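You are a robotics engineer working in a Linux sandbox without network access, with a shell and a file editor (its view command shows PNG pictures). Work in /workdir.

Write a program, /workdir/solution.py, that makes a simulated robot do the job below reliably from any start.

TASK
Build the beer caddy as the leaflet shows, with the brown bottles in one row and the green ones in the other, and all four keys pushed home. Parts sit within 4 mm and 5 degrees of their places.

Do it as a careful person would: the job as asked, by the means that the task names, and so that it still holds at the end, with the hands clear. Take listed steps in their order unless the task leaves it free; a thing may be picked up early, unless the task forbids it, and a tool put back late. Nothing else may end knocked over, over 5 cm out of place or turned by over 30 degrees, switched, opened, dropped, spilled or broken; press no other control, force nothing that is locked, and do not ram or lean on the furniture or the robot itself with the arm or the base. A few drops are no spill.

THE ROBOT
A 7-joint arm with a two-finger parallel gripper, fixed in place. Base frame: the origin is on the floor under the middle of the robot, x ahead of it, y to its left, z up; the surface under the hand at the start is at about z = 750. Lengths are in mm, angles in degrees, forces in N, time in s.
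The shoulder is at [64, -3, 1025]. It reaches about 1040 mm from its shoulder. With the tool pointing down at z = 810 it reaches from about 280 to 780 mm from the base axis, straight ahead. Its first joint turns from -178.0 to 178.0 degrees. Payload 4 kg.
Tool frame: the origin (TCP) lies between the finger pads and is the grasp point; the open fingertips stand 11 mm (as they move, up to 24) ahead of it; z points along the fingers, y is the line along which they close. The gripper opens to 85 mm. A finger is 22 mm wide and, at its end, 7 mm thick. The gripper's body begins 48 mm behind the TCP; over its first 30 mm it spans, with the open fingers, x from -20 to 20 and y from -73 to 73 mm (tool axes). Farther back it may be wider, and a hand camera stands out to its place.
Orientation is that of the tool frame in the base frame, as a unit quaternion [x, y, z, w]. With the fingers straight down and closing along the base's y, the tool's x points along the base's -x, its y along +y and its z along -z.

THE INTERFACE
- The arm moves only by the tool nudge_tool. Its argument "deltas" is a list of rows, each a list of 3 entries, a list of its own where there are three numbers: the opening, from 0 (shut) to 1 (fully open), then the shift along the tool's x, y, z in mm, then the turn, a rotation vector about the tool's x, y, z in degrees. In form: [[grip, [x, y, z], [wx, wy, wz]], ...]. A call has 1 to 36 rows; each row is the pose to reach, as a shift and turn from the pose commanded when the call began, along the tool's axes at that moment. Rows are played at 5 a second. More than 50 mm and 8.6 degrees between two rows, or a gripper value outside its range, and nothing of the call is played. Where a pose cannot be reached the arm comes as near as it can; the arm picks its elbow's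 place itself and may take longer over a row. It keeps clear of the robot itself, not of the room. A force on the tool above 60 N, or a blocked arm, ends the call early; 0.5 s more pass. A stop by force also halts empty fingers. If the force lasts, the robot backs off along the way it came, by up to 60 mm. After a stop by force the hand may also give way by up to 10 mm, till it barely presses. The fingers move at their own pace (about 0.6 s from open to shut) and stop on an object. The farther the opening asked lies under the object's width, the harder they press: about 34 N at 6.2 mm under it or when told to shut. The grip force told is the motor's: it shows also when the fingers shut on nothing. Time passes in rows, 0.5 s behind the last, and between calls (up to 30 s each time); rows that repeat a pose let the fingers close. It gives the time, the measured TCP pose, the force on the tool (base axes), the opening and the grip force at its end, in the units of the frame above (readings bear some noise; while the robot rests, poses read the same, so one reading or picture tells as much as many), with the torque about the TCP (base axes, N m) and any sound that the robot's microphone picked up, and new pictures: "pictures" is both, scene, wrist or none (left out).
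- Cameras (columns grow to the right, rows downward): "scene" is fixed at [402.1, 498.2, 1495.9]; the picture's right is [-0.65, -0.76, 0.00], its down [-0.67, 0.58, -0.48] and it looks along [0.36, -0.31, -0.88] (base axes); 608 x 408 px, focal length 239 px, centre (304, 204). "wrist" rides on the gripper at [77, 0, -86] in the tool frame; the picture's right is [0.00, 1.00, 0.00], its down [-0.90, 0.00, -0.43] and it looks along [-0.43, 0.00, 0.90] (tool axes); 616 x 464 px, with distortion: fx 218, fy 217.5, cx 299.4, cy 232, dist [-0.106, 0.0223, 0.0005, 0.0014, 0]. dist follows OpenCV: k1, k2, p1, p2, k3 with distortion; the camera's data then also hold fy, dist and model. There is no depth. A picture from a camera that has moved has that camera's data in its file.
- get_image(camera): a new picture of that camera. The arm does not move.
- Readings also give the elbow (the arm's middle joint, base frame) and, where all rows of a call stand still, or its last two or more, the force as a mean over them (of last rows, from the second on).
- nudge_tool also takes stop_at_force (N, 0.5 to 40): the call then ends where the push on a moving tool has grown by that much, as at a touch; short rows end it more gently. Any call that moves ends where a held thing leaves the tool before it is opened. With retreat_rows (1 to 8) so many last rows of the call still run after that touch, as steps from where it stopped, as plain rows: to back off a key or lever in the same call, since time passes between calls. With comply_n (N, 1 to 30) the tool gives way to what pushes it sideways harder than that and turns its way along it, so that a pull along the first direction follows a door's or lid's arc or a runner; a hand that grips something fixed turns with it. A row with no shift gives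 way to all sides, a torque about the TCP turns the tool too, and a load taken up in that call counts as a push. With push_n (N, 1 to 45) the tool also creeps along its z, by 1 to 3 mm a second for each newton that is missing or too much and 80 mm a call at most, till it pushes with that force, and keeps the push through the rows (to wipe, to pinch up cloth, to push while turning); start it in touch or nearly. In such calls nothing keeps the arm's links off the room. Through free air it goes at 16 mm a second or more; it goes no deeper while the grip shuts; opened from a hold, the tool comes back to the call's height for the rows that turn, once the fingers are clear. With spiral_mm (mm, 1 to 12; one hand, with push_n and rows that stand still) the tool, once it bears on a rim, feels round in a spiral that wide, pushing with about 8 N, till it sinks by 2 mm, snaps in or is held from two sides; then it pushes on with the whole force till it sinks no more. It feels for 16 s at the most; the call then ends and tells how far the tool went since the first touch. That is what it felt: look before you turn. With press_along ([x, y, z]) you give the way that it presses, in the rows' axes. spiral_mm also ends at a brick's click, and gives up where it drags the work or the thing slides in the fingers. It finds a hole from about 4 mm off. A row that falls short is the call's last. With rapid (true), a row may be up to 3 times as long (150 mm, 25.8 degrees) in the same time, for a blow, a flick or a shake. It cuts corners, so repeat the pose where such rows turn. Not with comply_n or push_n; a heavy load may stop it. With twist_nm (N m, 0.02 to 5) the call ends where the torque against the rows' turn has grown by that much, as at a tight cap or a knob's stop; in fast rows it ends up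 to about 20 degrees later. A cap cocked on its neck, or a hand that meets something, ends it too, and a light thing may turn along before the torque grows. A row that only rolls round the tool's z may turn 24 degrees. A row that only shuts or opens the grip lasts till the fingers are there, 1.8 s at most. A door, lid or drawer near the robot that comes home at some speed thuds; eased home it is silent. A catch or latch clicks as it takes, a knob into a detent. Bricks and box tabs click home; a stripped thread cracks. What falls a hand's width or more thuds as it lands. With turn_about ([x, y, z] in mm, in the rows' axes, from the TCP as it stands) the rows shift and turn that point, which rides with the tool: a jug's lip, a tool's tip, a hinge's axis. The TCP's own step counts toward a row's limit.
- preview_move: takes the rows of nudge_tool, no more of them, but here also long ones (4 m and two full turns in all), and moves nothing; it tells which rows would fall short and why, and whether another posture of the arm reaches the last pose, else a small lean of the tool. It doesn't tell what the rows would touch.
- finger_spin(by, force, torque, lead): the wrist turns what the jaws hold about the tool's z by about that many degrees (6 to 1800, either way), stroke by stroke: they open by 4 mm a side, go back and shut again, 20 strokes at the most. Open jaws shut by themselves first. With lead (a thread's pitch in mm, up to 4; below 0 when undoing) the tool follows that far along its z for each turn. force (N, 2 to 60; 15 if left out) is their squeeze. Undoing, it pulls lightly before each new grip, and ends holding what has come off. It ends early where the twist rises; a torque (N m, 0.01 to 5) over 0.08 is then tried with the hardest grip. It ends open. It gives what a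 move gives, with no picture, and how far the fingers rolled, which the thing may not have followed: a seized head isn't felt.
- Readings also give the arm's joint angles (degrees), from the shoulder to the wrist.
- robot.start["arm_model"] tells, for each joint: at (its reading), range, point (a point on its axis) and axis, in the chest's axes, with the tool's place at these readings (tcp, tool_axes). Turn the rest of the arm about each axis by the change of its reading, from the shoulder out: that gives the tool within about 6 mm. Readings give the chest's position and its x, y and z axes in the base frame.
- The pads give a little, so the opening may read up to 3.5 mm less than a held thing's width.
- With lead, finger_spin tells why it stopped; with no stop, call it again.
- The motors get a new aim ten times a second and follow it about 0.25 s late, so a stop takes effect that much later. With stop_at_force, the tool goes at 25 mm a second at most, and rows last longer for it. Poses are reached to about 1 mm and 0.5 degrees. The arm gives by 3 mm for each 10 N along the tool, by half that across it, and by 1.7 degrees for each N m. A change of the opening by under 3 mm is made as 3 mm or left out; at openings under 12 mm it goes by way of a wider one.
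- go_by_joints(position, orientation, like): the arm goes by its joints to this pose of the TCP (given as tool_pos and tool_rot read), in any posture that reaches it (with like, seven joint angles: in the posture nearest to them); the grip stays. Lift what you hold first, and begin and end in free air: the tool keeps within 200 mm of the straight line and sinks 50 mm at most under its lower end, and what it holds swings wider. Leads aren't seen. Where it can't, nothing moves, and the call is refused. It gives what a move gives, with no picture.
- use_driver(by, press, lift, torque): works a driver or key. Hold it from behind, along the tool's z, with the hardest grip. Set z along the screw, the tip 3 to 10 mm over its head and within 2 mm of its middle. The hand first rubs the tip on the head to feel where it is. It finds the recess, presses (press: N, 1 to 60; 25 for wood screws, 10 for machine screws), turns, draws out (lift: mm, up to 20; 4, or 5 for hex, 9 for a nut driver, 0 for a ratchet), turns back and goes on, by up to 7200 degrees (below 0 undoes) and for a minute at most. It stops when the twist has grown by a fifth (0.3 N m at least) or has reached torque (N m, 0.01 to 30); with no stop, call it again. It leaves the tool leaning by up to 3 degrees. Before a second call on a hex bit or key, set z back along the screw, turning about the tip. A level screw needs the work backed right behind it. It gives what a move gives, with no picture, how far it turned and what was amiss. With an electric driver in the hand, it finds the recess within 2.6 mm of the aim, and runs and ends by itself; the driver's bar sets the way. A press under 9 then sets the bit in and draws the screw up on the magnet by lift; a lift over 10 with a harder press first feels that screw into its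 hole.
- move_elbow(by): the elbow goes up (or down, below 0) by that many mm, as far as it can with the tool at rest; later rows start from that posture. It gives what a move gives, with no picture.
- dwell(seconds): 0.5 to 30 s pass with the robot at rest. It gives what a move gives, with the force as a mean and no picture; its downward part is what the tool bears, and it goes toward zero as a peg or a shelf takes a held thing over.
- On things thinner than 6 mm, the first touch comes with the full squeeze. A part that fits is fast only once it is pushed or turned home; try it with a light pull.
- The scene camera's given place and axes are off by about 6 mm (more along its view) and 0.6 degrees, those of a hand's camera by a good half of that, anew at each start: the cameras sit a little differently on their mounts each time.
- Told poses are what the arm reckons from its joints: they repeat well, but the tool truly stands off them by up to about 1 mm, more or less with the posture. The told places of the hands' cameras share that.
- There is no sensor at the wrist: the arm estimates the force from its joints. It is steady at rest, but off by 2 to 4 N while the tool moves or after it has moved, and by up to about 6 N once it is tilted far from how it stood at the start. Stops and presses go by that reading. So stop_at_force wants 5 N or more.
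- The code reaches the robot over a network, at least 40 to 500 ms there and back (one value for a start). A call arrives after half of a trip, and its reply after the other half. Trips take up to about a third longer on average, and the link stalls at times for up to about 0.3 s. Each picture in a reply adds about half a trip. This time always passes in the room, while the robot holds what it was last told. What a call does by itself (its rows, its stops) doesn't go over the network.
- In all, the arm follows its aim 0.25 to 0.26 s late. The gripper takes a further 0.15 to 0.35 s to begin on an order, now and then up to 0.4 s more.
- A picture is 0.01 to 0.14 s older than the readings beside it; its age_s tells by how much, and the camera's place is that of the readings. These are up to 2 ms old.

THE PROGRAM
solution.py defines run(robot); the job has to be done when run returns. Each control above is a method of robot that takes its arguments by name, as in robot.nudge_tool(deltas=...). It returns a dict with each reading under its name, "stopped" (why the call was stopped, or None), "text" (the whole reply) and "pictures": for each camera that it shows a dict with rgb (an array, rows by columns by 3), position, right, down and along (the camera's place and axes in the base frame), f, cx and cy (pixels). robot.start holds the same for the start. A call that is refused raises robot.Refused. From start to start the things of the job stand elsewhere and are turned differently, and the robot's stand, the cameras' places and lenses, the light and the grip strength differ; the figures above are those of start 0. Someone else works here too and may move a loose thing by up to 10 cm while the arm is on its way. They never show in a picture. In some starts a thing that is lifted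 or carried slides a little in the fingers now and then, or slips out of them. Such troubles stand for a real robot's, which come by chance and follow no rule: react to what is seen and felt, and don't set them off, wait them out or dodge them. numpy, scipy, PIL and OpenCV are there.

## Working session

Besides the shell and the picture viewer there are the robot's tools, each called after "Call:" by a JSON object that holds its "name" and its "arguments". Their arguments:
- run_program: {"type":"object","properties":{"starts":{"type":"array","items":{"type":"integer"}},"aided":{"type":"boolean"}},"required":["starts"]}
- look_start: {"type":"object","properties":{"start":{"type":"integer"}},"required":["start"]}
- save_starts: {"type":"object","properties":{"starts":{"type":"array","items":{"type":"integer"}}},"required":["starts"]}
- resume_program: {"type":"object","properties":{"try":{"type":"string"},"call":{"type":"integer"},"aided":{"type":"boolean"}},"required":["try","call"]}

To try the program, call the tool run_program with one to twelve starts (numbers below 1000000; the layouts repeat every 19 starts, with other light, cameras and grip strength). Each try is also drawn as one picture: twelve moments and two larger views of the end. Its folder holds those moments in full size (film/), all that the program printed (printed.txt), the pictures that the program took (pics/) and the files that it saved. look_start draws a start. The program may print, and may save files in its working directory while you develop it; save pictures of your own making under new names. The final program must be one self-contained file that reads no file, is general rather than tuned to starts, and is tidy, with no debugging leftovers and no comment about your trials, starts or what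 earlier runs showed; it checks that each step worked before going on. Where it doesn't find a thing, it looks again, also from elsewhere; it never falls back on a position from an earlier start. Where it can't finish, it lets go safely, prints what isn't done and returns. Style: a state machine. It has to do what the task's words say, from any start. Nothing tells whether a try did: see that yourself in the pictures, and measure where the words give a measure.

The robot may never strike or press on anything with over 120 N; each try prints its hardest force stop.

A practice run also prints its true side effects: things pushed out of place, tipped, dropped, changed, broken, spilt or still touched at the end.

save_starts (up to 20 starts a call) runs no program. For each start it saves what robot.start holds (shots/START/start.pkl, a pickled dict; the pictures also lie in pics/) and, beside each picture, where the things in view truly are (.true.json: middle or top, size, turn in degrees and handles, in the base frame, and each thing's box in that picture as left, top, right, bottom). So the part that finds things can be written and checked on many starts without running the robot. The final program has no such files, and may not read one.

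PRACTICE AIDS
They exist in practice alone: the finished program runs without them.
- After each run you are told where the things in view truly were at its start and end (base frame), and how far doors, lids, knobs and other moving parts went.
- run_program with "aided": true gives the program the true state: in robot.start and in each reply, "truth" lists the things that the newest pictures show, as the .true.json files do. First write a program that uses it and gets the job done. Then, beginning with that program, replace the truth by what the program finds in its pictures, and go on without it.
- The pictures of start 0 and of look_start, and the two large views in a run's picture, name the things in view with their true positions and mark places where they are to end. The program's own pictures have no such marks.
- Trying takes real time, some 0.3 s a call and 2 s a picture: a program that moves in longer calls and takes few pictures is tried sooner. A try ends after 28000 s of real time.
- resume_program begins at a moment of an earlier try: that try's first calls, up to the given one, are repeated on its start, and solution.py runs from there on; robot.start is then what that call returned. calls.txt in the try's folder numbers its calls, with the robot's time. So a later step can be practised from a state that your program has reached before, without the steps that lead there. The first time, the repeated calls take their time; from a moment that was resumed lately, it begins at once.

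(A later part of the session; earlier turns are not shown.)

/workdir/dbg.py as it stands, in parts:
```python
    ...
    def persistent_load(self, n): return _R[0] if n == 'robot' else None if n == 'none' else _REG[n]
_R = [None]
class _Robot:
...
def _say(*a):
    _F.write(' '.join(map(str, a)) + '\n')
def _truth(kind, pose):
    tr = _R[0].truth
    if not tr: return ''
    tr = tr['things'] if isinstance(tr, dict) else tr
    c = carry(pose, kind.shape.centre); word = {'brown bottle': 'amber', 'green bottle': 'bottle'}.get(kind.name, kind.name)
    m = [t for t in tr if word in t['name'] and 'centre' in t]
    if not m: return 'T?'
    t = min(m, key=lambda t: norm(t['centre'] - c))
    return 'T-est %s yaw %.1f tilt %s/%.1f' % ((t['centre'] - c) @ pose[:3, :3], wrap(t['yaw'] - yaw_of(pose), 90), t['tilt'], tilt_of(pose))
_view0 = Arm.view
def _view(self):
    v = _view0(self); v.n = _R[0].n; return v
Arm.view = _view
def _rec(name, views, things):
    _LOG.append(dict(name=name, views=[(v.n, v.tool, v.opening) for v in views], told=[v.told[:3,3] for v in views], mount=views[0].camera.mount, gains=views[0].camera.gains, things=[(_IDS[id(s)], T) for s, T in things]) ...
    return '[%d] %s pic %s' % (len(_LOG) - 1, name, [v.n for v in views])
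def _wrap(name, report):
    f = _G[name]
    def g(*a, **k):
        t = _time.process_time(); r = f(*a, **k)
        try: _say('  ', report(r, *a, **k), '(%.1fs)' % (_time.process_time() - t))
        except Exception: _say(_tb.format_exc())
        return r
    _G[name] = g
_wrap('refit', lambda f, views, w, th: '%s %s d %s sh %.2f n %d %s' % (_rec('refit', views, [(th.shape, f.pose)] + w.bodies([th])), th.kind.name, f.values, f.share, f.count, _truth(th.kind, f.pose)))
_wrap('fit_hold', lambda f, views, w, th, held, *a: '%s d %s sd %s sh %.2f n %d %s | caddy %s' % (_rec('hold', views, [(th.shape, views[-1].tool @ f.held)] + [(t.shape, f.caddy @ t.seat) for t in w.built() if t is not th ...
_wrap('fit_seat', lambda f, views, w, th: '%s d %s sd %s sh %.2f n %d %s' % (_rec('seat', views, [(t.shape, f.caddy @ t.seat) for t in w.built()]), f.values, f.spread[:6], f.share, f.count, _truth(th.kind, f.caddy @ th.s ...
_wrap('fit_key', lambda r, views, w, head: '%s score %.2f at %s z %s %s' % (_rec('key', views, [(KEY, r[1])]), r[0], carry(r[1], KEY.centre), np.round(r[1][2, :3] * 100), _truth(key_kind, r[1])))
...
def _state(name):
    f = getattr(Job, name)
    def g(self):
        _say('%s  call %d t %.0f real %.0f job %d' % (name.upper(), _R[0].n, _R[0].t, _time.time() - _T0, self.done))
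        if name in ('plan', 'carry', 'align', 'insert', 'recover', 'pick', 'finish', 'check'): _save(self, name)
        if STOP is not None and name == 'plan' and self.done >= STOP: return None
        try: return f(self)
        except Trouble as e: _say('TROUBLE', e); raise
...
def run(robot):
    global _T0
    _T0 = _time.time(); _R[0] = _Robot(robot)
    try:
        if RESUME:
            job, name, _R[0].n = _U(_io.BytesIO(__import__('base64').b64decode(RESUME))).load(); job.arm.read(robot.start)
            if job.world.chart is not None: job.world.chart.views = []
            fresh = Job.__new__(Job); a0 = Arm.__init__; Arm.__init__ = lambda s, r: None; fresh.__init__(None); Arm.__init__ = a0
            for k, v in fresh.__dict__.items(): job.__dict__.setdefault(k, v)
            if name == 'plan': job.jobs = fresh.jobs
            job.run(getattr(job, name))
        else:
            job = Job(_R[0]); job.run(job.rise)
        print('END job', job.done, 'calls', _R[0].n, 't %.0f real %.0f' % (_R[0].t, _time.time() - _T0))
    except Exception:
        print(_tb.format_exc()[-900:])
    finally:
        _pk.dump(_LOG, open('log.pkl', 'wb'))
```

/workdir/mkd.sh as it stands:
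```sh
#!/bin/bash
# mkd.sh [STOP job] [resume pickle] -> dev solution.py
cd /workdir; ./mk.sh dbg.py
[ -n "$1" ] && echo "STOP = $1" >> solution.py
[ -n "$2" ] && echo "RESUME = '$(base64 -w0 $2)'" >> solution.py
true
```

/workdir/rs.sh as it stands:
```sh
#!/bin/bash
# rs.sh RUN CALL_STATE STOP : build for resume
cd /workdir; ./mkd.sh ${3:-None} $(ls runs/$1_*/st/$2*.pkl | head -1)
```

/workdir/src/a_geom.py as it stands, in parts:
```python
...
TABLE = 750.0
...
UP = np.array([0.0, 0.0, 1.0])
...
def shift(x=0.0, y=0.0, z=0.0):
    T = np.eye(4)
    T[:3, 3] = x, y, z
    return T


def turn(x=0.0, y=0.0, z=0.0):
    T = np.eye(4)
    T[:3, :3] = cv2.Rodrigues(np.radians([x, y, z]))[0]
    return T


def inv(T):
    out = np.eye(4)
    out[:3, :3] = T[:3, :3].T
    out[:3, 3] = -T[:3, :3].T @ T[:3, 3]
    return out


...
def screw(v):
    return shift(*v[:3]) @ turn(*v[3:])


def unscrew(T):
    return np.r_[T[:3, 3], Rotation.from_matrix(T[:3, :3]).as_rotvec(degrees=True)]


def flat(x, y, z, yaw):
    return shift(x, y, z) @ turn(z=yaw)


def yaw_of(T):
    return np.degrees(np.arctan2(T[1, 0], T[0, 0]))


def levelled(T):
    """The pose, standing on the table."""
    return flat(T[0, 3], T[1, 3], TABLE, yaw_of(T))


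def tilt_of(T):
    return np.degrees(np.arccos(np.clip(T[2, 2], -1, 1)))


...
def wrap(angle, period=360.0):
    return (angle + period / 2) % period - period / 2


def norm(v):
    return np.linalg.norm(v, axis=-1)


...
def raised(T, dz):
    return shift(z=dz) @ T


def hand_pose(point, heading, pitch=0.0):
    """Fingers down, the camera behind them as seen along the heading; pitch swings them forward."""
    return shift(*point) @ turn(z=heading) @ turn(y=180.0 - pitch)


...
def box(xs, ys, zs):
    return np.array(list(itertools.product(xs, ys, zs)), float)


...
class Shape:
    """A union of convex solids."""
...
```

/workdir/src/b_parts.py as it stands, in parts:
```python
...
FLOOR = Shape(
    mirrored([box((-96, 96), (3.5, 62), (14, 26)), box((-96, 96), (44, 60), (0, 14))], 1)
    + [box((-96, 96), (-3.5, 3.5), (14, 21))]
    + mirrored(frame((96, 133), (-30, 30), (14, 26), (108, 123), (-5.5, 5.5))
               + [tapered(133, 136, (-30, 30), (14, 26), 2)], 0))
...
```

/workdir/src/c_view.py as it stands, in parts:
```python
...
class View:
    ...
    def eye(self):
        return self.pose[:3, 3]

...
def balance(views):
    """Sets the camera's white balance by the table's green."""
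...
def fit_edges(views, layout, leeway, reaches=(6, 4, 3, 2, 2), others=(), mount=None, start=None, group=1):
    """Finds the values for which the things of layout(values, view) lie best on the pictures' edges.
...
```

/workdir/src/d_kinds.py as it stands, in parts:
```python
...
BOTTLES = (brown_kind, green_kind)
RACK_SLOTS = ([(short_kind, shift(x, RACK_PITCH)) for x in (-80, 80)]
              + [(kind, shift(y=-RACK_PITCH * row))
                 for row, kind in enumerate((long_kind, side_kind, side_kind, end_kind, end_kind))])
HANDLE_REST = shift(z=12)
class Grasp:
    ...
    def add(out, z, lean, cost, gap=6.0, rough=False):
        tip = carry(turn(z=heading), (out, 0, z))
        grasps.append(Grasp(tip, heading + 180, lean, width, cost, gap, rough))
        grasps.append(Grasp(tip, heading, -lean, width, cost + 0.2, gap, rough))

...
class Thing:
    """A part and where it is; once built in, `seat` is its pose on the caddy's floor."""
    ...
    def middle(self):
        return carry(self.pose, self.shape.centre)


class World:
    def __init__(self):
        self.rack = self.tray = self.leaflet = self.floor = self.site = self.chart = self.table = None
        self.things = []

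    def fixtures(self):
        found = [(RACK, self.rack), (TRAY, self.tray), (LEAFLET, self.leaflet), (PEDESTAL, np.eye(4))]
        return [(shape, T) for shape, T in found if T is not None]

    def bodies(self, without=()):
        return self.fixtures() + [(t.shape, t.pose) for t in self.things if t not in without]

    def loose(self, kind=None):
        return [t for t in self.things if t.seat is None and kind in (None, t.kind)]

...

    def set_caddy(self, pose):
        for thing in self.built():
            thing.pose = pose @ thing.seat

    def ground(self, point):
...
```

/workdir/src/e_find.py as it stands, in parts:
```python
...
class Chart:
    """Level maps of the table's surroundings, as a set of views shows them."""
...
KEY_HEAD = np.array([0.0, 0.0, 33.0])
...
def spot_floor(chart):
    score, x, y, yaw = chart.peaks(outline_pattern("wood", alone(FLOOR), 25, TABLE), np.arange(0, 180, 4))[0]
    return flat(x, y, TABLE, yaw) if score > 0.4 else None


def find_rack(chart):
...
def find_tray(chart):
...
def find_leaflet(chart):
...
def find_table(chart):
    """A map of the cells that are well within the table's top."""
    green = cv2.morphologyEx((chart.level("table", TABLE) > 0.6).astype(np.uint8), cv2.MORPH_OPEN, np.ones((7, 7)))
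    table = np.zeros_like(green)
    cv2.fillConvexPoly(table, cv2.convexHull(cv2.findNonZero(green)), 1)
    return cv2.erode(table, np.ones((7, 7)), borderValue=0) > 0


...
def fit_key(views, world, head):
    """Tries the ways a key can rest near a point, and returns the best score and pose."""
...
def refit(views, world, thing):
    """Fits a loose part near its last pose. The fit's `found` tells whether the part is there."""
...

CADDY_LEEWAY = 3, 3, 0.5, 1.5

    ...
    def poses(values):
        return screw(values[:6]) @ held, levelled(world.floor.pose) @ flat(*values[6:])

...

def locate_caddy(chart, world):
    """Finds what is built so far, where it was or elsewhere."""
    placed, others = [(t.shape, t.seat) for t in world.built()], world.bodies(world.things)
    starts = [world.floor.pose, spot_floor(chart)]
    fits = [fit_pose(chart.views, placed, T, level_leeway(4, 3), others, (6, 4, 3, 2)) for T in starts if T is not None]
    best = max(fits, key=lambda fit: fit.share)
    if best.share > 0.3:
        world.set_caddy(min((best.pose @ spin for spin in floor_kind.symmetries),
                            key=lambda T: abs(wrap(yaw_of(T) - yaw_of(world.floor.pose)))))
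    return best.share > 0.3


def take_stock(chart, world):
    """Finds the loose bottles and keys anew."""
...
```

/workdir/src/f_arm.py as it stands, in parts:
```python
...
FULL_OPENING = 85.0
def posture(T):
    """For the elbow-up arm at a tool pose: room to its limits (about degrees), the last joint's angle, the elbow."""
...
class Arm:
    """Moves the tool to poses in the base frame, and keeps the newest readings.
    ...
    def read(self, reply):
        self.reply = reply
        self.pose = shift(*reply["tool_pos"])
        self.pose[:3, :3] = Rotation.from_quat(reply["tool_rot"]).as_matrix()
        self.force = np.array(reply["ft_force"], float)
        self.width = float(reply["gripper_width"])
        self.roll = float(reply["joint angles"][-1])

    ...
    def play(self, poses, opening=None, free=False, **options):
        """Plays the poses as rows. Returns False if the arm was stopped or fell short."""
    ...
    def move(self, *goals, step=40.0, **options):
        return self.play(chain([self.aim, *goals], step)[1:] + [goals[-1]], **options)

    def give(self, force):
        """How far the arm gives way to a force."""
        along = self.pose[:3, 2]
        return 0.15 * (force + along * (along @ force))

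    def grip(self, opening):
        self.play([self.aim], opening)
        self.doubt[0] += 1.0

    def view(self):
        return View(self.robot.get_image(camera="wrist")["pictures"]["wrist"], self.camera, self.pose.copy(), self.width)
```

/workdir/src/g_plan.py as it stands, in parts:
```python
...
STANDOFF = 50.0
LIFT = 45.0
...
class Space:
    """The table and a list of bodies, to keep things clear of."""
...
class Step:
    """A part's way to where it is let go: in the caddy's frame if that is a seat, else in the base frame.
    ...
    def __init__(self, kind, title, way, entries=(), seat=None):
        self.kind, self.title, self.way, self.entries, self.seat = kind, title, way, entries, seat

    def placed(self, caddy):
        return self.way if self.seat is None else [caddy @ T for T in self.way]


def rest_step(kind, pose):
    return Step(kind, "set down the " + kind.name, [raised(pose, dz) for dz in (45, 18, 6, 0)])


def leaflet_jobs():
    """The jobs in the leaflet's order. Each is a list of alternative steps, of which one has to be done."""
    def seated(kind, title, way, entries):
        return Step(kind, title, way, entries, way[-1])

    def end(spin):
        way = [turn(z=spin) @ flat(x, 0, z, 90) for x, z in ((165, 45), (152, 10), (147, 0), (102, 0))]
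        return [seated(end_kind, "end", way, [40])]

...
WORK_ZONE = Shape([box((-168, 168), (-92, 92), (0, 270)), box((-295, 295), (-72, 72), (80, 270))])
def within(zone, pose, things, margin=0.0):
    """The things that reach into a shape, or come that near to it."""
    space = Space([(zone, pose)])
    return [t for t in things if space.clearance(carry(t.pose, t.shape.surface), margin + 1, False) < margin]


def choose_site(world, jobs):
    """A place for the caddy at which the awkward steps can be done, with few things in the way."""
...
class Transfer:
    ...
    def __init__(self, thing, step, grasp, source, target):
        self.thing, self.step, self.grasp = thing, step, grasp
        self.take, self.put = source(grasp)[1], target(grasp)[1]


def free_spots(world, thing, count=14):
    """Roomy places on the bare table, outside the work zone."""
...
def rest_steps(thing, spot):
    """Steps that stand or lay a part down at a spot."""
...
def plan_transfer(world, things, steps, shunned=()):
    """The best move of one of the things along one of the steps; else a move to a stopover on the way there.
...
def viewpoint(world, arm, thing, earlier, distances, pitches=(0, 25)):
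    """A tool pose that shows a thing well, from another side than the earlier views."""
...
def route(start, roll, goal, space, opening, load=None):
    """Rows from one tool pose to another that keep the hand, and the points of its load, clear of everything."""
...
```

View /workdir/v/a.png

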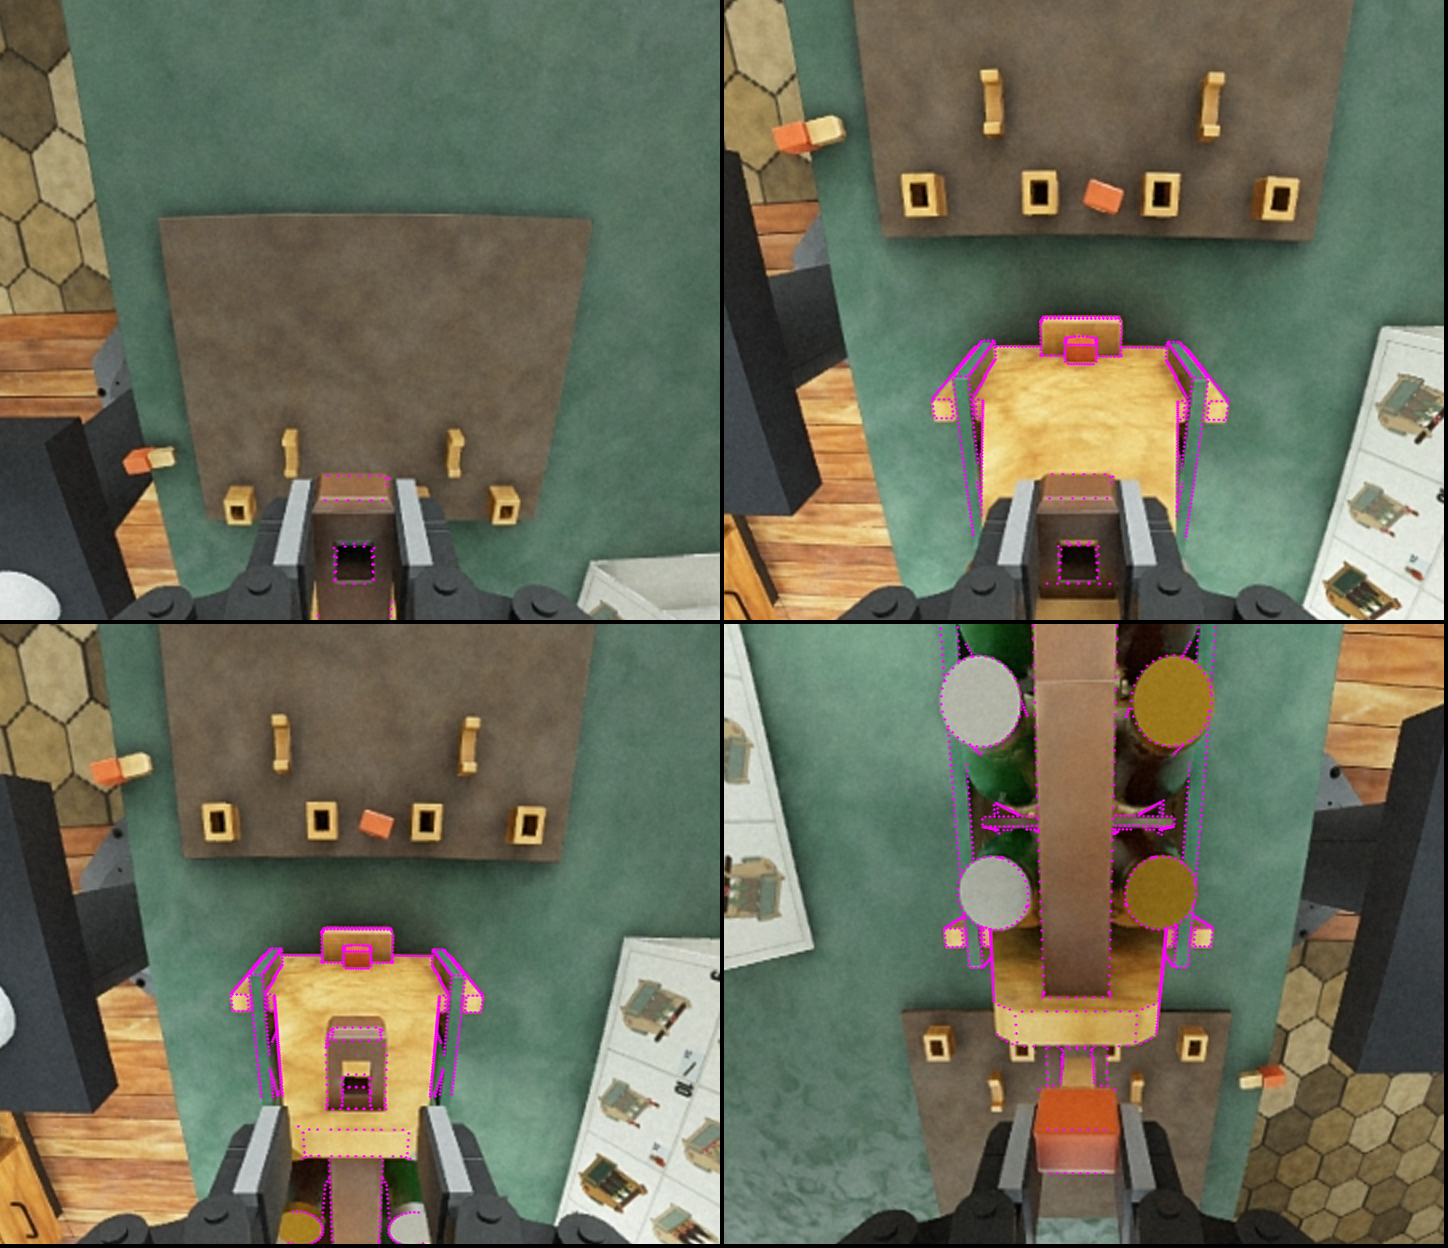

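```bash
cd /workdir && python3 - <<'E'
s=open('src/d_kinds.py').read()
s=s.replace('''class World:
    def __init__(self):
        self.rack = self.tray = self.leaflet = self.floor = self.site = self.chart = self.table = None
        self.things = []
''','''def swayed(seat, sway):
    """A seat on the caddy's floor, when the handle and its keys stand `sway` off the middle."""
    return shift(x=sway) @ seat if seat[2, 3] > 200 else seat


class World:
    def __init__(self):
        self.rack = self.tray = self.leaflet = self.floor = self.site = self.chart = self.table = None
        self.things, self.sway = [], 0.0
''')
s=s.replace('''    def set_caddy(self, pose):
        for thing in self.built():
            thing.pose = pose @ thing.seat
''','''    def set_caddy(self, pose, sway=None):
        self.sway = self.sway if sway is None else sway
        for thing in self.built():
            thing.pose = pose @ swayed(thing.seat, self.sway)
''')
open('src/d_kinds.py','w').write(s)

s=open('src/e_find.py').read()
a=s.index('CADDY_LEEWAY = '); b=s.index('def locate_caddy')
s=s[:a]+'''def fit_with_caddy(views, world, thing, place, leeway, starts=((0, 0, 0, 0, 0, 0),)):
    """Fits six values of a part, whose pose is place(values, view, caddy, sway), together with the caddy's pose, the
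    handle's sway and the lean of each end. Of several starts, the one that the pictures bear out best wins."""
    built = [t for t in world.built() if t is not thing and t.kind not in BOTTLES]
    ends, others = world.built(end_kind), world.bodies(built + [thing])

    def caddy(values):
        return levelled(world.floor.pose) @ flat(*values[6:10]), world.sway + values[10]

    def layout(values, view):
        pose, sway = caddy(values)
        leans = {end: turn(x=lean) for end, lean in zip(ends, values[11:])}
        return [(thing.shape, place(values[:6], view, pose, sway))] + [
            (t.shape, pose @ swayed(t.seat, sway) @ leans.get(t, np.eye(4))) for t in built]

    def fit_from(start):
        fit = fit_edges(views, lambda values, view: layout(values + start, view),
                        np.r_[leeway, 3, 3, 0.5, 1.5, 2, [0.3] * len(ends)], (6, 4, 3, 2, 2), others)
        fit.values = fit.values + start
        fit.caddy, fit.sway = caddy(fit.values)
        return fit

    fits = [fit_from(np.r_[start, np.zeros(5 + len(ends))]) for start in starts]
    return max(fits, key=lambda fit: fit.share * np.sqrt(fit.count) * (1.1 if fit is fits[0] else 1.0))


def fit_hold(views, world, thing, held, slide, swivel):
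    """Fits a part's pose in the hand, where it may have slid (mm) and swivelled."""
    fit = fit_with_caddy(views, world, thing, lambda values, view, *_: view.tool @ screw(values) @ held,
                         (slide, 0.3, slide, 0.2, swivel, 0.3))
    fit.held = screw(fit.values[:6]) @ held
    return fit


def fit_seat(views, world, thing, along, shortfalls):
    """Fits how far a part is off its seat, in the caddy's axes; it may have stopped short on its way along a direction."""
    def place(values, _, caddy, sway):
        seat = swayed(thing.seat, world.sway if thing.kind is handle_kind else sway)
        pivot = shift(*carry(seat, thing.shape.centre))
        return caddy @ pivot @ screw(values) @ inv(pivot) @ seat

    return fit_with_caddy(views, world, thing, place, (2, 2, 2, 1.5, 1.5, 1.5),
                          [np.r_[-short * along, 0, 0, 0] for short in shortfalls])


'''+s[b:]
s=s.replace("[(t.shape, t.seat) for t in world.built()], world.bodies(world.things)","[(t.shape, swayed(t.seat, world.sway)) for t in world.built()], world.bodies(world.things)")
open('src/e_find.py','w').write(s)

s=open('src/g_plan.py').read()
s=s.replace('''    def placed(self, caddy):
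        return self.way if self.seat is None else [caddy @ T for T in self.way]
''','''        self.along = (way[-1] - way[-2])[:3, 3] / norm((way[-1] - way[-2])[:3, 3])

    def placed(self, caddy, sway=0.0):
        return self.way if self.seat is None else [caddy @ swayed(self.seat, sway) @ inv(self.seat) @ T for T in self.way]
''').replace('''entries, seat

        self.along''','''entries, seat
        self.along''')
s=s.replace('''def leaflet_jobs():''','''def return_step(thing):
    """Takes a part back to where it is now, which may be a slot."""
    return Step(thing.kind, "put back the " + thing.kind.name, [raised(thing.pose, dz) for dz in (LIFT, 32, 27, 0)], [22, 14])


def leaflet_jobs():''')
s=s.replace('''        self.take, self.put = source(grasp)[1], target(grasp)[1]
''','''        self.take, self.put = source(grasp)[1], target(grasp)[1]
        self.attempts = 0
''')
open('src/g_plan.py','w').write(s)
E
cat > src/h_job.py <<'E'


# ---------------------------------------------------------------- the job

SURVEY = [hand_pose(point, heading) for point, heading in (
    ((430, -280, 1130), -125), ((450, 0, 1130), -90), ((430, 330, 1130), -50), ((430, 470, 1110), -75),
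    ((540, 330, 1080), 205), ((600, 60, 1080), 180), ((470, 180, 1130), 105), ((470, -150, 1130), 75))]
HEADROOM = Shape([box((230, 1100), (-750, 750), (TABLE, TABLE + 280))])
PATIENCE = 8
END_PLAY = 4.0


class Trouble(Exception):
    """Something did not go as planned."""


class Job:
    """The state machine. Each state is a method that returns the next state, or None at the end."""

    def __init__(self, robot):
        self.arm, self.world, self.jobs = Arm(robot), World(), leaflet_jobs()
        self.done = 0
        self.transfer = self.steps = self.held = None
        self.way_out, self.shunned, self.troubles = [], [], 0

    def run(self, state):
        while state:
            try:
                state = state()
            except Trouble as trouble:
                print("Trouble:", trouble)
                state = self.recover

    # ------------------------------------------------------------ moving and looking

    def travel(self, goal, space=None):
        arm, load, carried = self.arm, None, []
        if self.held is not None:
            carried = [self.transfer.thing]
            load = carry(self.held, carried[0].shape.surface)
        self.way_out = []
        rows = route(arm.aim, arm.roll, goal, space or Space(self.world.bodies(carried)), int(round(arm.width)), load)
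        if rows is None:
            raise Trouble("there is no free way")
        if not arm.play(rows, free=True):
            raise Trouble("the arm was stopped on its way")

    def guarded(self, *goals, step=8.0, force=12.0):
        if not self.arm.move(*goals, step=step, stop_at_force=force, free=True):
            raise Trouble("the hand touched something")

    def look_at(self, thing, count, distances):
        views = []
        for _ in range(count):
            goal = viewpoint(self.world, self.arm, thing, views, distances)
            if goal is not None:
                self.travel(goal)
                views.append(self.arm.view())
        return views

    def way(self):
        """The tool's poses that take the held part along its step."""
        transfer, world = self.transfer, self.world
        return [T @ transfer.put @ inv(self.held) for T in transfer.step.placed(world.floor.pose, world.sway)]

    def short_of(self, goal, along):
        return (goal[:3, 3] - self.arm.pose[:3, 3]) @ along

    def touch(self, goal, along, force=7.0, farther=3):
        """Goes to a pose and a little beyond, till something bears the tool. Returns how far beyond that was."""
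        push = self.arm.give(force * along)
        for count in range(1, farther + 1):
            aim = shift(*count * push) @ goal
            if not self.arm.move(aim, step=4, stop_at_force=force + 12) or self.short_of(aim, along) > 0.45 * push @ along:
                break
        return -self.short_of(goal, along)

    def measure_hold(self, slide, swivel):
        """Measures where the part sits in the fingers, and where the caddy is."""
        world, thing = self.world, self.transfer.thing
        fit = fit_hold([self.arm.view()], world, thing, self.held, slide, swivel)
        if thing is not world.floor:
            world.set_caddy(fit.caddy, fit.sway)
        return fit

    def holding(self):
        return self.held is not None and self.arm.width > self.transfer.grasp.width - 4

    # ------------------------------------------------------------ states: finding things

    def rise(self):
        arm = self.arm
        arm.move(raised(arm.aim, max(0.0, 1110 - arm.aim[2, 3])), opening=FULL_OPENING, free=True)
        return self.survey

    def survey(self):
        world, views = self.world, []
        for goal in sorted((SURVEY, SURVEY[::-1]), key=lambda poses: abs(posture(poses[0])[1] - self.arm.roll))[0]:
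            self.travel(goal, Space([(HEADROOM, np.eye(4))]) if world.floor is None else None)
            views.append(self.arm.view())
        if world.floor is None:
            balance(views)
            floor = spot_floor(Chart(views))
            floor = None if floor is None else calibrate(views, floor, (9, 6, 4, 3, 2, 2))
            if floor is None:
                raise Trouble("the caddy's floor is not to be seen")
            world.chart = Chart(views)
            world.rack, world.tray = find_rack(world.chart), find_tray(world.chart)
            if world.rack is None or world.tray is None:
                raise Trouble("the rack or the tray is not to be seen")
            world.leaflet, world.table = find_leaflet(world.chart), find_table(world.chart)
            world.floor = Thing(floor_kind, floor)
            world.floor.seat = np.eye(4)
            world.things = [world.floor, Thing(handle_kind, world.tray @ HANDLE_REST)]
            world.things += [Thing(kind, world.rack @ T) for kind, T in RACK_SLOTS]
        chart = Chart(views)
        if not locate_caddy(chart, world):
            raise Trouble("the caddy is not to be seen")
        take_stock(chart, world)
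        return self.calibrate if world.site is None else self.plan

    def calibrate(self):
        world = self.world
        views = self.look_at(world.floor, 4, (230, 280, 330))
        floor = calibrate(views + world.chart.views, world.floor.pose, (3, 2, 2), world.bodies([world.floor]))
        if floor is None:
            raise Trouble("the caddy's floor is not where it was")
        world.set_caddy(floor)
        world.site = choose_site(world, self.jobs)
        if world.site is None:
            raise Trouble("there is no room to build in")
        return self.plan

    # ------------------------------------------------------------ states: moving one part

    def plan(self):
        world, floor = self.world, self.world.floor
        if self.done == len(self.jobs):
            return self.finish
        small = [t for t in world.loose() if t.kind in BOTTLES + (key_kind,)]
        astray = self.done == 0 and norm(carry(floor.pose, FLOOR.corners)[:, None] - carry(world.site, FLOOR.corners)).min(1).max() > 8
        in_the_way = within(WORK_ZONE, world.site, small) + within(FLOOR, floor.pose, small, 4) if self.done < 4 else []
        if in_the_way:
            things = in_the_way[:1]
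            self.steps = [step for spot in free_spots(world, things[0]) for step in rest_steps(things[0], spot)
                          if things[0].kind is key_kind or tilt_of(step.way[-1]) < 45]
        elif astray:
            things, self.steps = [floor], [rest_step(floor_kind, world.site)]
        else:
            self.steps = self.jobs[self.done]
            things = world.loose(self.steps[0].kind)
        self.transfer = plan_transfer(world, things, self.steps, self.shunned)
        if self.transfer is None:
            self.shunned = []
            raise Trouble("no way to take a " + self.steps[0].kind.name)
        return self.inspect

    def inspect(self):
        """Keys and lying things get a closer look from two sides."""
        world, thing = self.world, self.transfer.thing
        if thing.kind is key_kind or tilt_of(thing.pose) > 45:
            views, before = self.look_at(thing, 2, (200, 250, 310, 380)), thing.pose
            if thing.kind is key_kind:
                score, thing.pose = fit_key(views, world, carry(thing.pose, KEY_HEAD))
                found = score > 0.3
            else:
                fit = refit(views, world, thing)
                found, thing.pose = fit.found, fit.pose
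            if not found:
                raise Trouble("the " + thing.kind.name + " is not where it was")
            thing.pose = min((thing.pose @ spin for spin in thing.kind.symmetries), key=lambda T: norm(unscrew(inv(before) @ T)[3:]))
            if norm(carry(thing.pose, thing.shape.corners) - carry(before, thing.shape.corners)).max() > 1.5:
                self.transfer = plan_transfer(world, [thing], self.steps, self.shunned)
                if self.transfer is None:
                    return self.plan
        return self.pick

    def pick(self):
        arm, transfer = self.arm, self.transfer
        thing, grasp = transfer.thing, transfer.grasp
        self.shunned.append((thing, grasp))
        self.travel(thing.pose @ transfer.take @ grasp.hold @ shift(z=-STANDOFF))
        fit = refit([arm.view()], self.world, thing)
        if not fit.found:
            self.shunned.pop()
            raise Trouble("the " + thing.kind.name + " is not where it was")
        thing.pose = fit.pose
        goal = thing.pose @ transfer.take @ grasp.hold
        self.way_out = [goal @ shift(z=-STANDOFF)]
        arm.move(self.way_out[0], opening=grasp.opening, free=True)
        self.guarded(goal @ shift(z=-12), goal, force=10)
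        arm.grip(0)
        if abs(arm.width + 1 - grasp.width) > 3.5:
            raise Trouble("the fingers missed the " + thing.kind.name)
        self.shunned.pop()
        error = unscrew(inv(arm.pose) @ goal)
        self.held = screw(error * (1, 0, 1, 0, 1, 0)) @ inv(grasp.hold)
        self.way_out = [raised(arm.aim, LIFT)]
        self.guarded(self.way_out[0], force=25)
        return self.carry

    def carry(self):
        way = self.way()
        self.travel(way[0])
        self.way_out = way[-3::-1][1:]
        if not self.arm.move(*way[:-2], step=16, free=True):
            raise Trouble("the part touched something")
        return self.align

    def align(self):
        for _ in range(3):
            self.held = self.measure_hold(1.5, 0.7).held
            goal = self.way()[-3]
            if norm(unscrew(inv(self.arm.pose) @ goal) * (1, 1, 1, 2, 2, 2)) < 3:
                break
            self.guarded(goal, step=4)
        return self.insert

    def insert(self):
        arm, world, step = self.arm, self.world, self.transfer.step
        built_in = step.seat is not None
        self.way_out = self.way()[-2::-1]
        gate, end = self.way()[-2:]
        along = (end - gate)[:3, 3] / norm((end - gate)[:3, 3])
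        if step.kind is end_kind and built_in:
            self.guarded(raised(gate, 4), step=4)
            sunk = self.touch(gate, -UP)
            self.held = inv(gate) @ raised(gate @ self.held, sunk)
            gate, end = self.way()[-2:]
        arm.move(gate, step=4, free=step.kind is not end_kind)
        for entry in step.entries:
            self.enter(end, along, entry)
        if abs(along[2]) < 0.5:
            self.slide_home(along)
        elif step.kind is short_kind and built_in:
            self.guarded(end, step=3)
        else:
            self.guarded(shift(*-3 * along) @ end, step=5)
            beyond = self.touch(end, along)
            self.held = inv(end) @ shift(*-beyond * along) @ end @ self.held
            arm.move(self.way()[-1])
        if built_in and step.kind is key_kind and world.built(handle_kind) and self.done == len(self.jobs) - 2:
            self.centre_handle()
        return self.release

    def enter(self, end, along, entry):
        """Takes the part past a rim, feeling round in wider circles while it catches."""
        arm = self.arm
        u = np.cross(along, (0.6, 0.8, 0.0) if abs(along[2]) > 0.5 else UP)
        u, v = u / norm(u), np.cross(along, u / norm(u))
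        depths = np.arange(entry + 2.0, max(entry - 6.1, 0.9), -1.0)
        for radius in (0.0, 1.2, 2.2, 3.2):
            if not arm.move(shift(*-(entry + 3) * along) @ end, step=5, stop_at_force=14):
                raise Trouble("the part is stuck")
            rows = [shift(*-depth * along + radius * (np.cos(1.4 * i) * u + np.sin(1.4 * i) * v)) @ end
                    for i, depth in enumerate(depths)]
            inside = shift(*-depths[-1] * along) @ end
            if arm.play(rows + [inside], stop_at_force=14) and self.short_of(inside, along) < 1.8:
                return
            if not self.holding():
                break
            arm.move(shift(*-(entry + 4) * along) @ end, step=4, free=True)
        raise Trouble("the part does not go in")

    def slide_home(self, along):
        """Pushes an end or the handle a little past its place, since the floor gives way to an end, and the ends lean
        along with the handle."""
        arm = self.arm
        if self.transfer.thing.kind is handle_kind:
            self.guarded(shift(*END_PLAY * along) @ self.way()[-1], self.way()[-1], step=4, force=16)
            return
        for _ in range(4):
            arm.move(shift(*2.5 * along) @ self.way()[-1], step=5, stop_at_force=16)
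            self.measure_hold(0.7, 0.4)
            if self.short_of(self.way()[-1], along) < 0.6:
                return
        raise Trouble("the end does not go home")

    def centre_handle(self):
        """Pushes the handle by its first key, till that bears on the end and the other hole is free."""
        world = self.world
        if abs(world.sway) > 0.8:
            inward = -np.sign(self.transfer.step.seat[0, 3]) * world.floor.pose[:3, 0]
            world.set_caddy(world.floor.pose, 0.0)
            self.arm.move(shift(*END_PLAY * inward) @ self.way()[-1], step=2, stop_at_force=8)
            self.arm.move(self.way()[-1], step=2)

    def release(self):
        arm, transfer = self.arm, self.transfer
        thing, step = transfer.thing, transfer.step
        if not self.holding():
            raise Trouble("the " + thing.kind.name + " has slipped out")
        arm.grip(max(transfer.grasp.opening, 16))
        if step.seat is None:
            rest, pose = step.way[-1] @ transfer.put, arm.pose @ self.held
            thing.pose = shift(*(pose - rest)[:2, 3]) @ rest
        else:
            thing.seat = step.seat
            self.world.set_caddy(self.world.floor.pose)
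        self.held = None
        self.way_out = [arm.aim @ shift(z=-STANDOFF)]
        self.guarded(self.way_out[0], force=15)
        if step.seat is not None:
            return self.verify
        return self.survey if transfer.attempts else self.plan

    def verify(self):
        world, thing, step = self.world, self.transfer.thing, self.transfer.step
        shortfalls = (0, 3, -3, 6, -6, 10) if thing.kind is handle_kind else (0, 4, 8, 14)
        fit = fit_seat([self.arm.view()], world, thing, step.along, shortfalls)
        world.set_caddy(fit.caddy, world.sway + fit.values[0] if thing.kind is handle_kind else fit.sway)
        if thing.kind is handle_kind:
            self.jobs[-2:] = sorted(self.jobs[-2:], key=lambda job: -job[0].seat[0, 3] * world.sway)
        self.done += 1
        self.troubles, self.shunned = 0, []
        return self.plan

    # ------------------------------------------------------------ states: troubles, and the end

    def recover(self):
        """Backs out. A part that is still held is tried again, then put back; else the robot takes stock anew."""
        arm, transfer = self.arm, self.transfer
        self.troubles += 1
        if not self.holding():
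            self.held = None
            if arm.opening == 0:
                arm.grip(max(transfer.grasp.opening, 16))
        way_out, self.way_out = self.way_out or [raised(arm.aim, 15)], []
        arm.move(*way_out, step=5, stop_at_force=30, free=True)
        if self.troubles > PATIENCE:
            return self.give_up
        if self.held is None:
            return self.survey
        transfer.attempts += 1
        if transfer.attempts == 3:
            self.shunned.append((transfer.thing, transfer.grasp))
            transfer.step, transfer.put = return_step(transfer.thing), transfer.take
        return self.carry

    def give_up(self):
        print("Not done:", ", ".join(job[0].title for job in self.jobs[self.done:]))
        return None

    def finish(self):
        self.travel(SURVEY[1])
        return None


def run(robot):
    job = Job(robot)
    job.run(job.rise)
E
python3 - <<'E'
s=open('/workdir/dbg.py').read()
s=s.replace("""_wrap('fit_hold', lambda f, views, w, th, held, *a: '%s d %s sd %s sh %.2f n %d %s | caddy %s' % (_rec('hold', views, [(th.shape, views[-1].tool @ f.held)] + [(t.shape, f.caddy @ t.seat) for t in w.built() if t is not th]), f.values, f.spread[[0, 2, 4]], f.share, f.count, _truth(th.kind, views[-1].tool @ f.held), _truth(floor_kind, f.caddy)))""",
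"""_wrap('fit_hold', lambda f, views, w, th, held, *a: '%s xzp %s sd %s cad %s sh %.2f n %d %s | %s' % (_rec('hold', views, [(th.shape, views[-1].tool @ f.held)] + [(t.shape, f.caddy @ swayed(t.seat, f.sway)) for t in w.built() if t is not th]), f.values[[0, 2, 4]], f.spread[[0, 2, 4]], f.values[6:], f.share, f.count, _truth(th.kind, views[-1].tool @ f.held), _truth(floor_kind, f.caddy).split(' yaw')[0]))""")
a=s.index("_wrap('fit_seat'"); b=s.index("\n",a)
s=s[:a]+"""def _seat(f, w, th):
    seat = swayed(th.seat, w.sway if th.kind is handle_kind else f.sway); pv = shift(*carry(seat, th.shape.centre)); return f.caddy @ pv @ screw(f.values[:6]) @ inv(pv) @ seat
_wrap('fit_seat', lambda f, views, w, th, *a: '%s d %s cad %s sh %.2f n %d %s' % (_rec('seat', views, [(th.shape, _seat(f, w, th))] + [(t.shape, f.caddy @ swayed(t.seat, f.sway)) for t in w.built() if t is not th]), f.values[:6], f.values[6:], f.share, f.count, _truth(th.kind, _seat(f, w, th))))"""+s[b:]
s=s.replace("""    return 'T-est %s yaw %.1f tilt %s/%.1f' % ((t['centre'] - c) @ pose[:3, :3], wrap(t['yaw'] - yaw_of(pose), 90), t['tilt'], tilt_of(pose))""",
"""    if kind in BOTTLES and norm(t['centre'] - c) > 45: return 'T?'
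    return 'T-est %s yaw %s tilt %s/%.1f' % ((t['centre'] - c) @ pose[:3, :3], '-' if kind in BOTTLES else '%.1f' % wrap(t['yaw'] - yaw_of(pose), 90), t['tilt'], tilt_of(pose))""")
s=s.replace("""    v = _view0(self); v.n = _R[0].n; return v""","""    v = _view0(self); v.n = _R[0].n; job = _J[0]; tr = _R[0].truth
    if tr and job.world.site is not None:
        mine = [carry(v.tool @ job.held if job.held is not None and t is job.transfer.thing else t.pose, t.shape.centre) for t in job.world.things]
        for t in (tr['things'] if isinstance(tr, dict) else tr):
            if 'centre' in t and any(k in t['name'] for k in ('caddy', 'divider', 'key', 'bottle')) and norm(np.array(mine) - t['centre']).min() > 4 and (t['name'], tuple(t['centre'])) not in _SEEN:
                _SEEN.add((t['name'], tuple(t['centre']))); _say('   UNEXPECTED', t['name'], t['centre'], 'yaw', t['yaw'], 'tilt', t['tilt'], 'off %.0f' % norm(np.array(mine) - t['centre']).min())
    return v""").replace("_R = [None]","_R = [None]; _J = [None]; _SEEN = set()")
s=s.replace("    def g(self):\n","    def g(self):\n        _J[0] = self\n")
s=s.replace("            if name == 'plan': job.jobs = fresh.jobs\n","            if name == 'plan' and job.done < 16: job.jobs = fresh.jobs\n            for k, v in World().__dict__.items(): job.world.__dict__.setdefault(k, v)\n")
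s=s.replace("'%s pic %s'","'%s pic %s'").replace("[v.n for v in views])\ndef _wrap","views[-1].n)\ndef _wrap")
open('/workdir/dbg.py','w').write(s)
E
./rs.sh 013 380_plan
```

```text
2029 solution.py
```

Call:
{"name": "resume_program", "arguments": {"try": "013_start5", "call": 380, "aided": true}}

```text
start 5: the program ran to its end; ended at 1318 s after 262 calls; force stops 0; side effects: caddy key1 is still touched; picture: runs/014_start5/film.png
truly, at the start (base frame, mm): caddy floor middle [541.0, -53.0, 763.0], turned -20.0 degrees; caddy end middle [498.0, -483.0, 892.0], turned -89.0 degrees; caddy side middle [497.0, -395.0, 798.0], turned 1.0 degrees; short divider middle [415.0, -264.0, 788.0], turned -89.0 degrees; caddy end middle [498.0, -439.0, 892.0], turned -89.0 degrees; caddy side middle [496.0, -351.0, 798.0], turned 1.0 degrees; short divider middle [575.0, -262.0, 788.0], turned -89.0 degrees; long divider middle [496.0, -307.0, 790.0], turned 1.0 degrees; caddy handle middle [480.0, 221.0, 778.0], turned 0.0 degrees; wedge key middle [556.0, 184.0, 780.0], turned 160.0 degrees; wedge key middle [481.0, 164.0, 780.0], turned 73.0 degrees; wedge key middle [281.0, 210.0, 761.0], turned 100.0 degrees; wedge key middle [669.0, 144.0, 772.0], turned 124.0 degrees; amber ale bottle middle [324.0, 297.0, 853.0], turned 171.0 degrees; amber ale bottle middle [455.0, 300.0, 853.0], turned 56.0 degrees; amber ale bottle middle [566.0, 286.0, 853.0], turned 95.0 degrees
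truly, at the end (base frame, mm): caddy floor middle [468.0, -53.0, 763.0], turned -90.0 degrees; caddy end middle [469.0, -156.0, 884.0], turned -90.0 degrees; caddy side middle [536.0, -54.0, 825.0], turned -90.0 degrees; caddy end middle [468.0, 47.0, 884.0], turned -90.0 degrees; caddy side middle [401.0, -54.0, 825.0], turned -90.0 degrees; caddy handle middle [468.0, -43.0, 996.0], turned 90.0 degrees; wedge key middle [468.0, 63.0, 776.0], turned -90.0 degrees; wedge key middle [468.0, 82.0, 1059.0], turned 90.0 degrees; wedge key middle [281.0, 210.0, 761.0], turned 100.0 degrees; wedge key middle [468.0, -170.0, 776.0], turned 90.0 degrees; amber ale bottle middle [436.0, -119.0, 871.0], turned 81.0 degrees; amber ale bottle middle [435.0, 12.0, 871.0], turned 56.0 degrees; amber ale bottle middle [434.0, -54.0, 871.0], turned -100.0 degrees; pale ale bottle middle [500.0, 12.0, 871.0], turned 0.0 degrees; pale ale bottle middle [501.0, -119.0, 871.0], turned -121.0 degrees; pale ale bottle middle [502.0, -53.0, 871.0], turned -89.0 degrees
Trouble: the part does not go in
Trouble: the part does not go in
Trouble: the part does not go in
Trouble: the part does not go in
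Trouble: the part does not go in
Trouble: the part does not go in
Trouble: the part does not go in
Trouble: the part does not go in
Trouble: the part does not go in
Not done: handle key, handle key
END job 16 calls 642 t 1318 real 491
```

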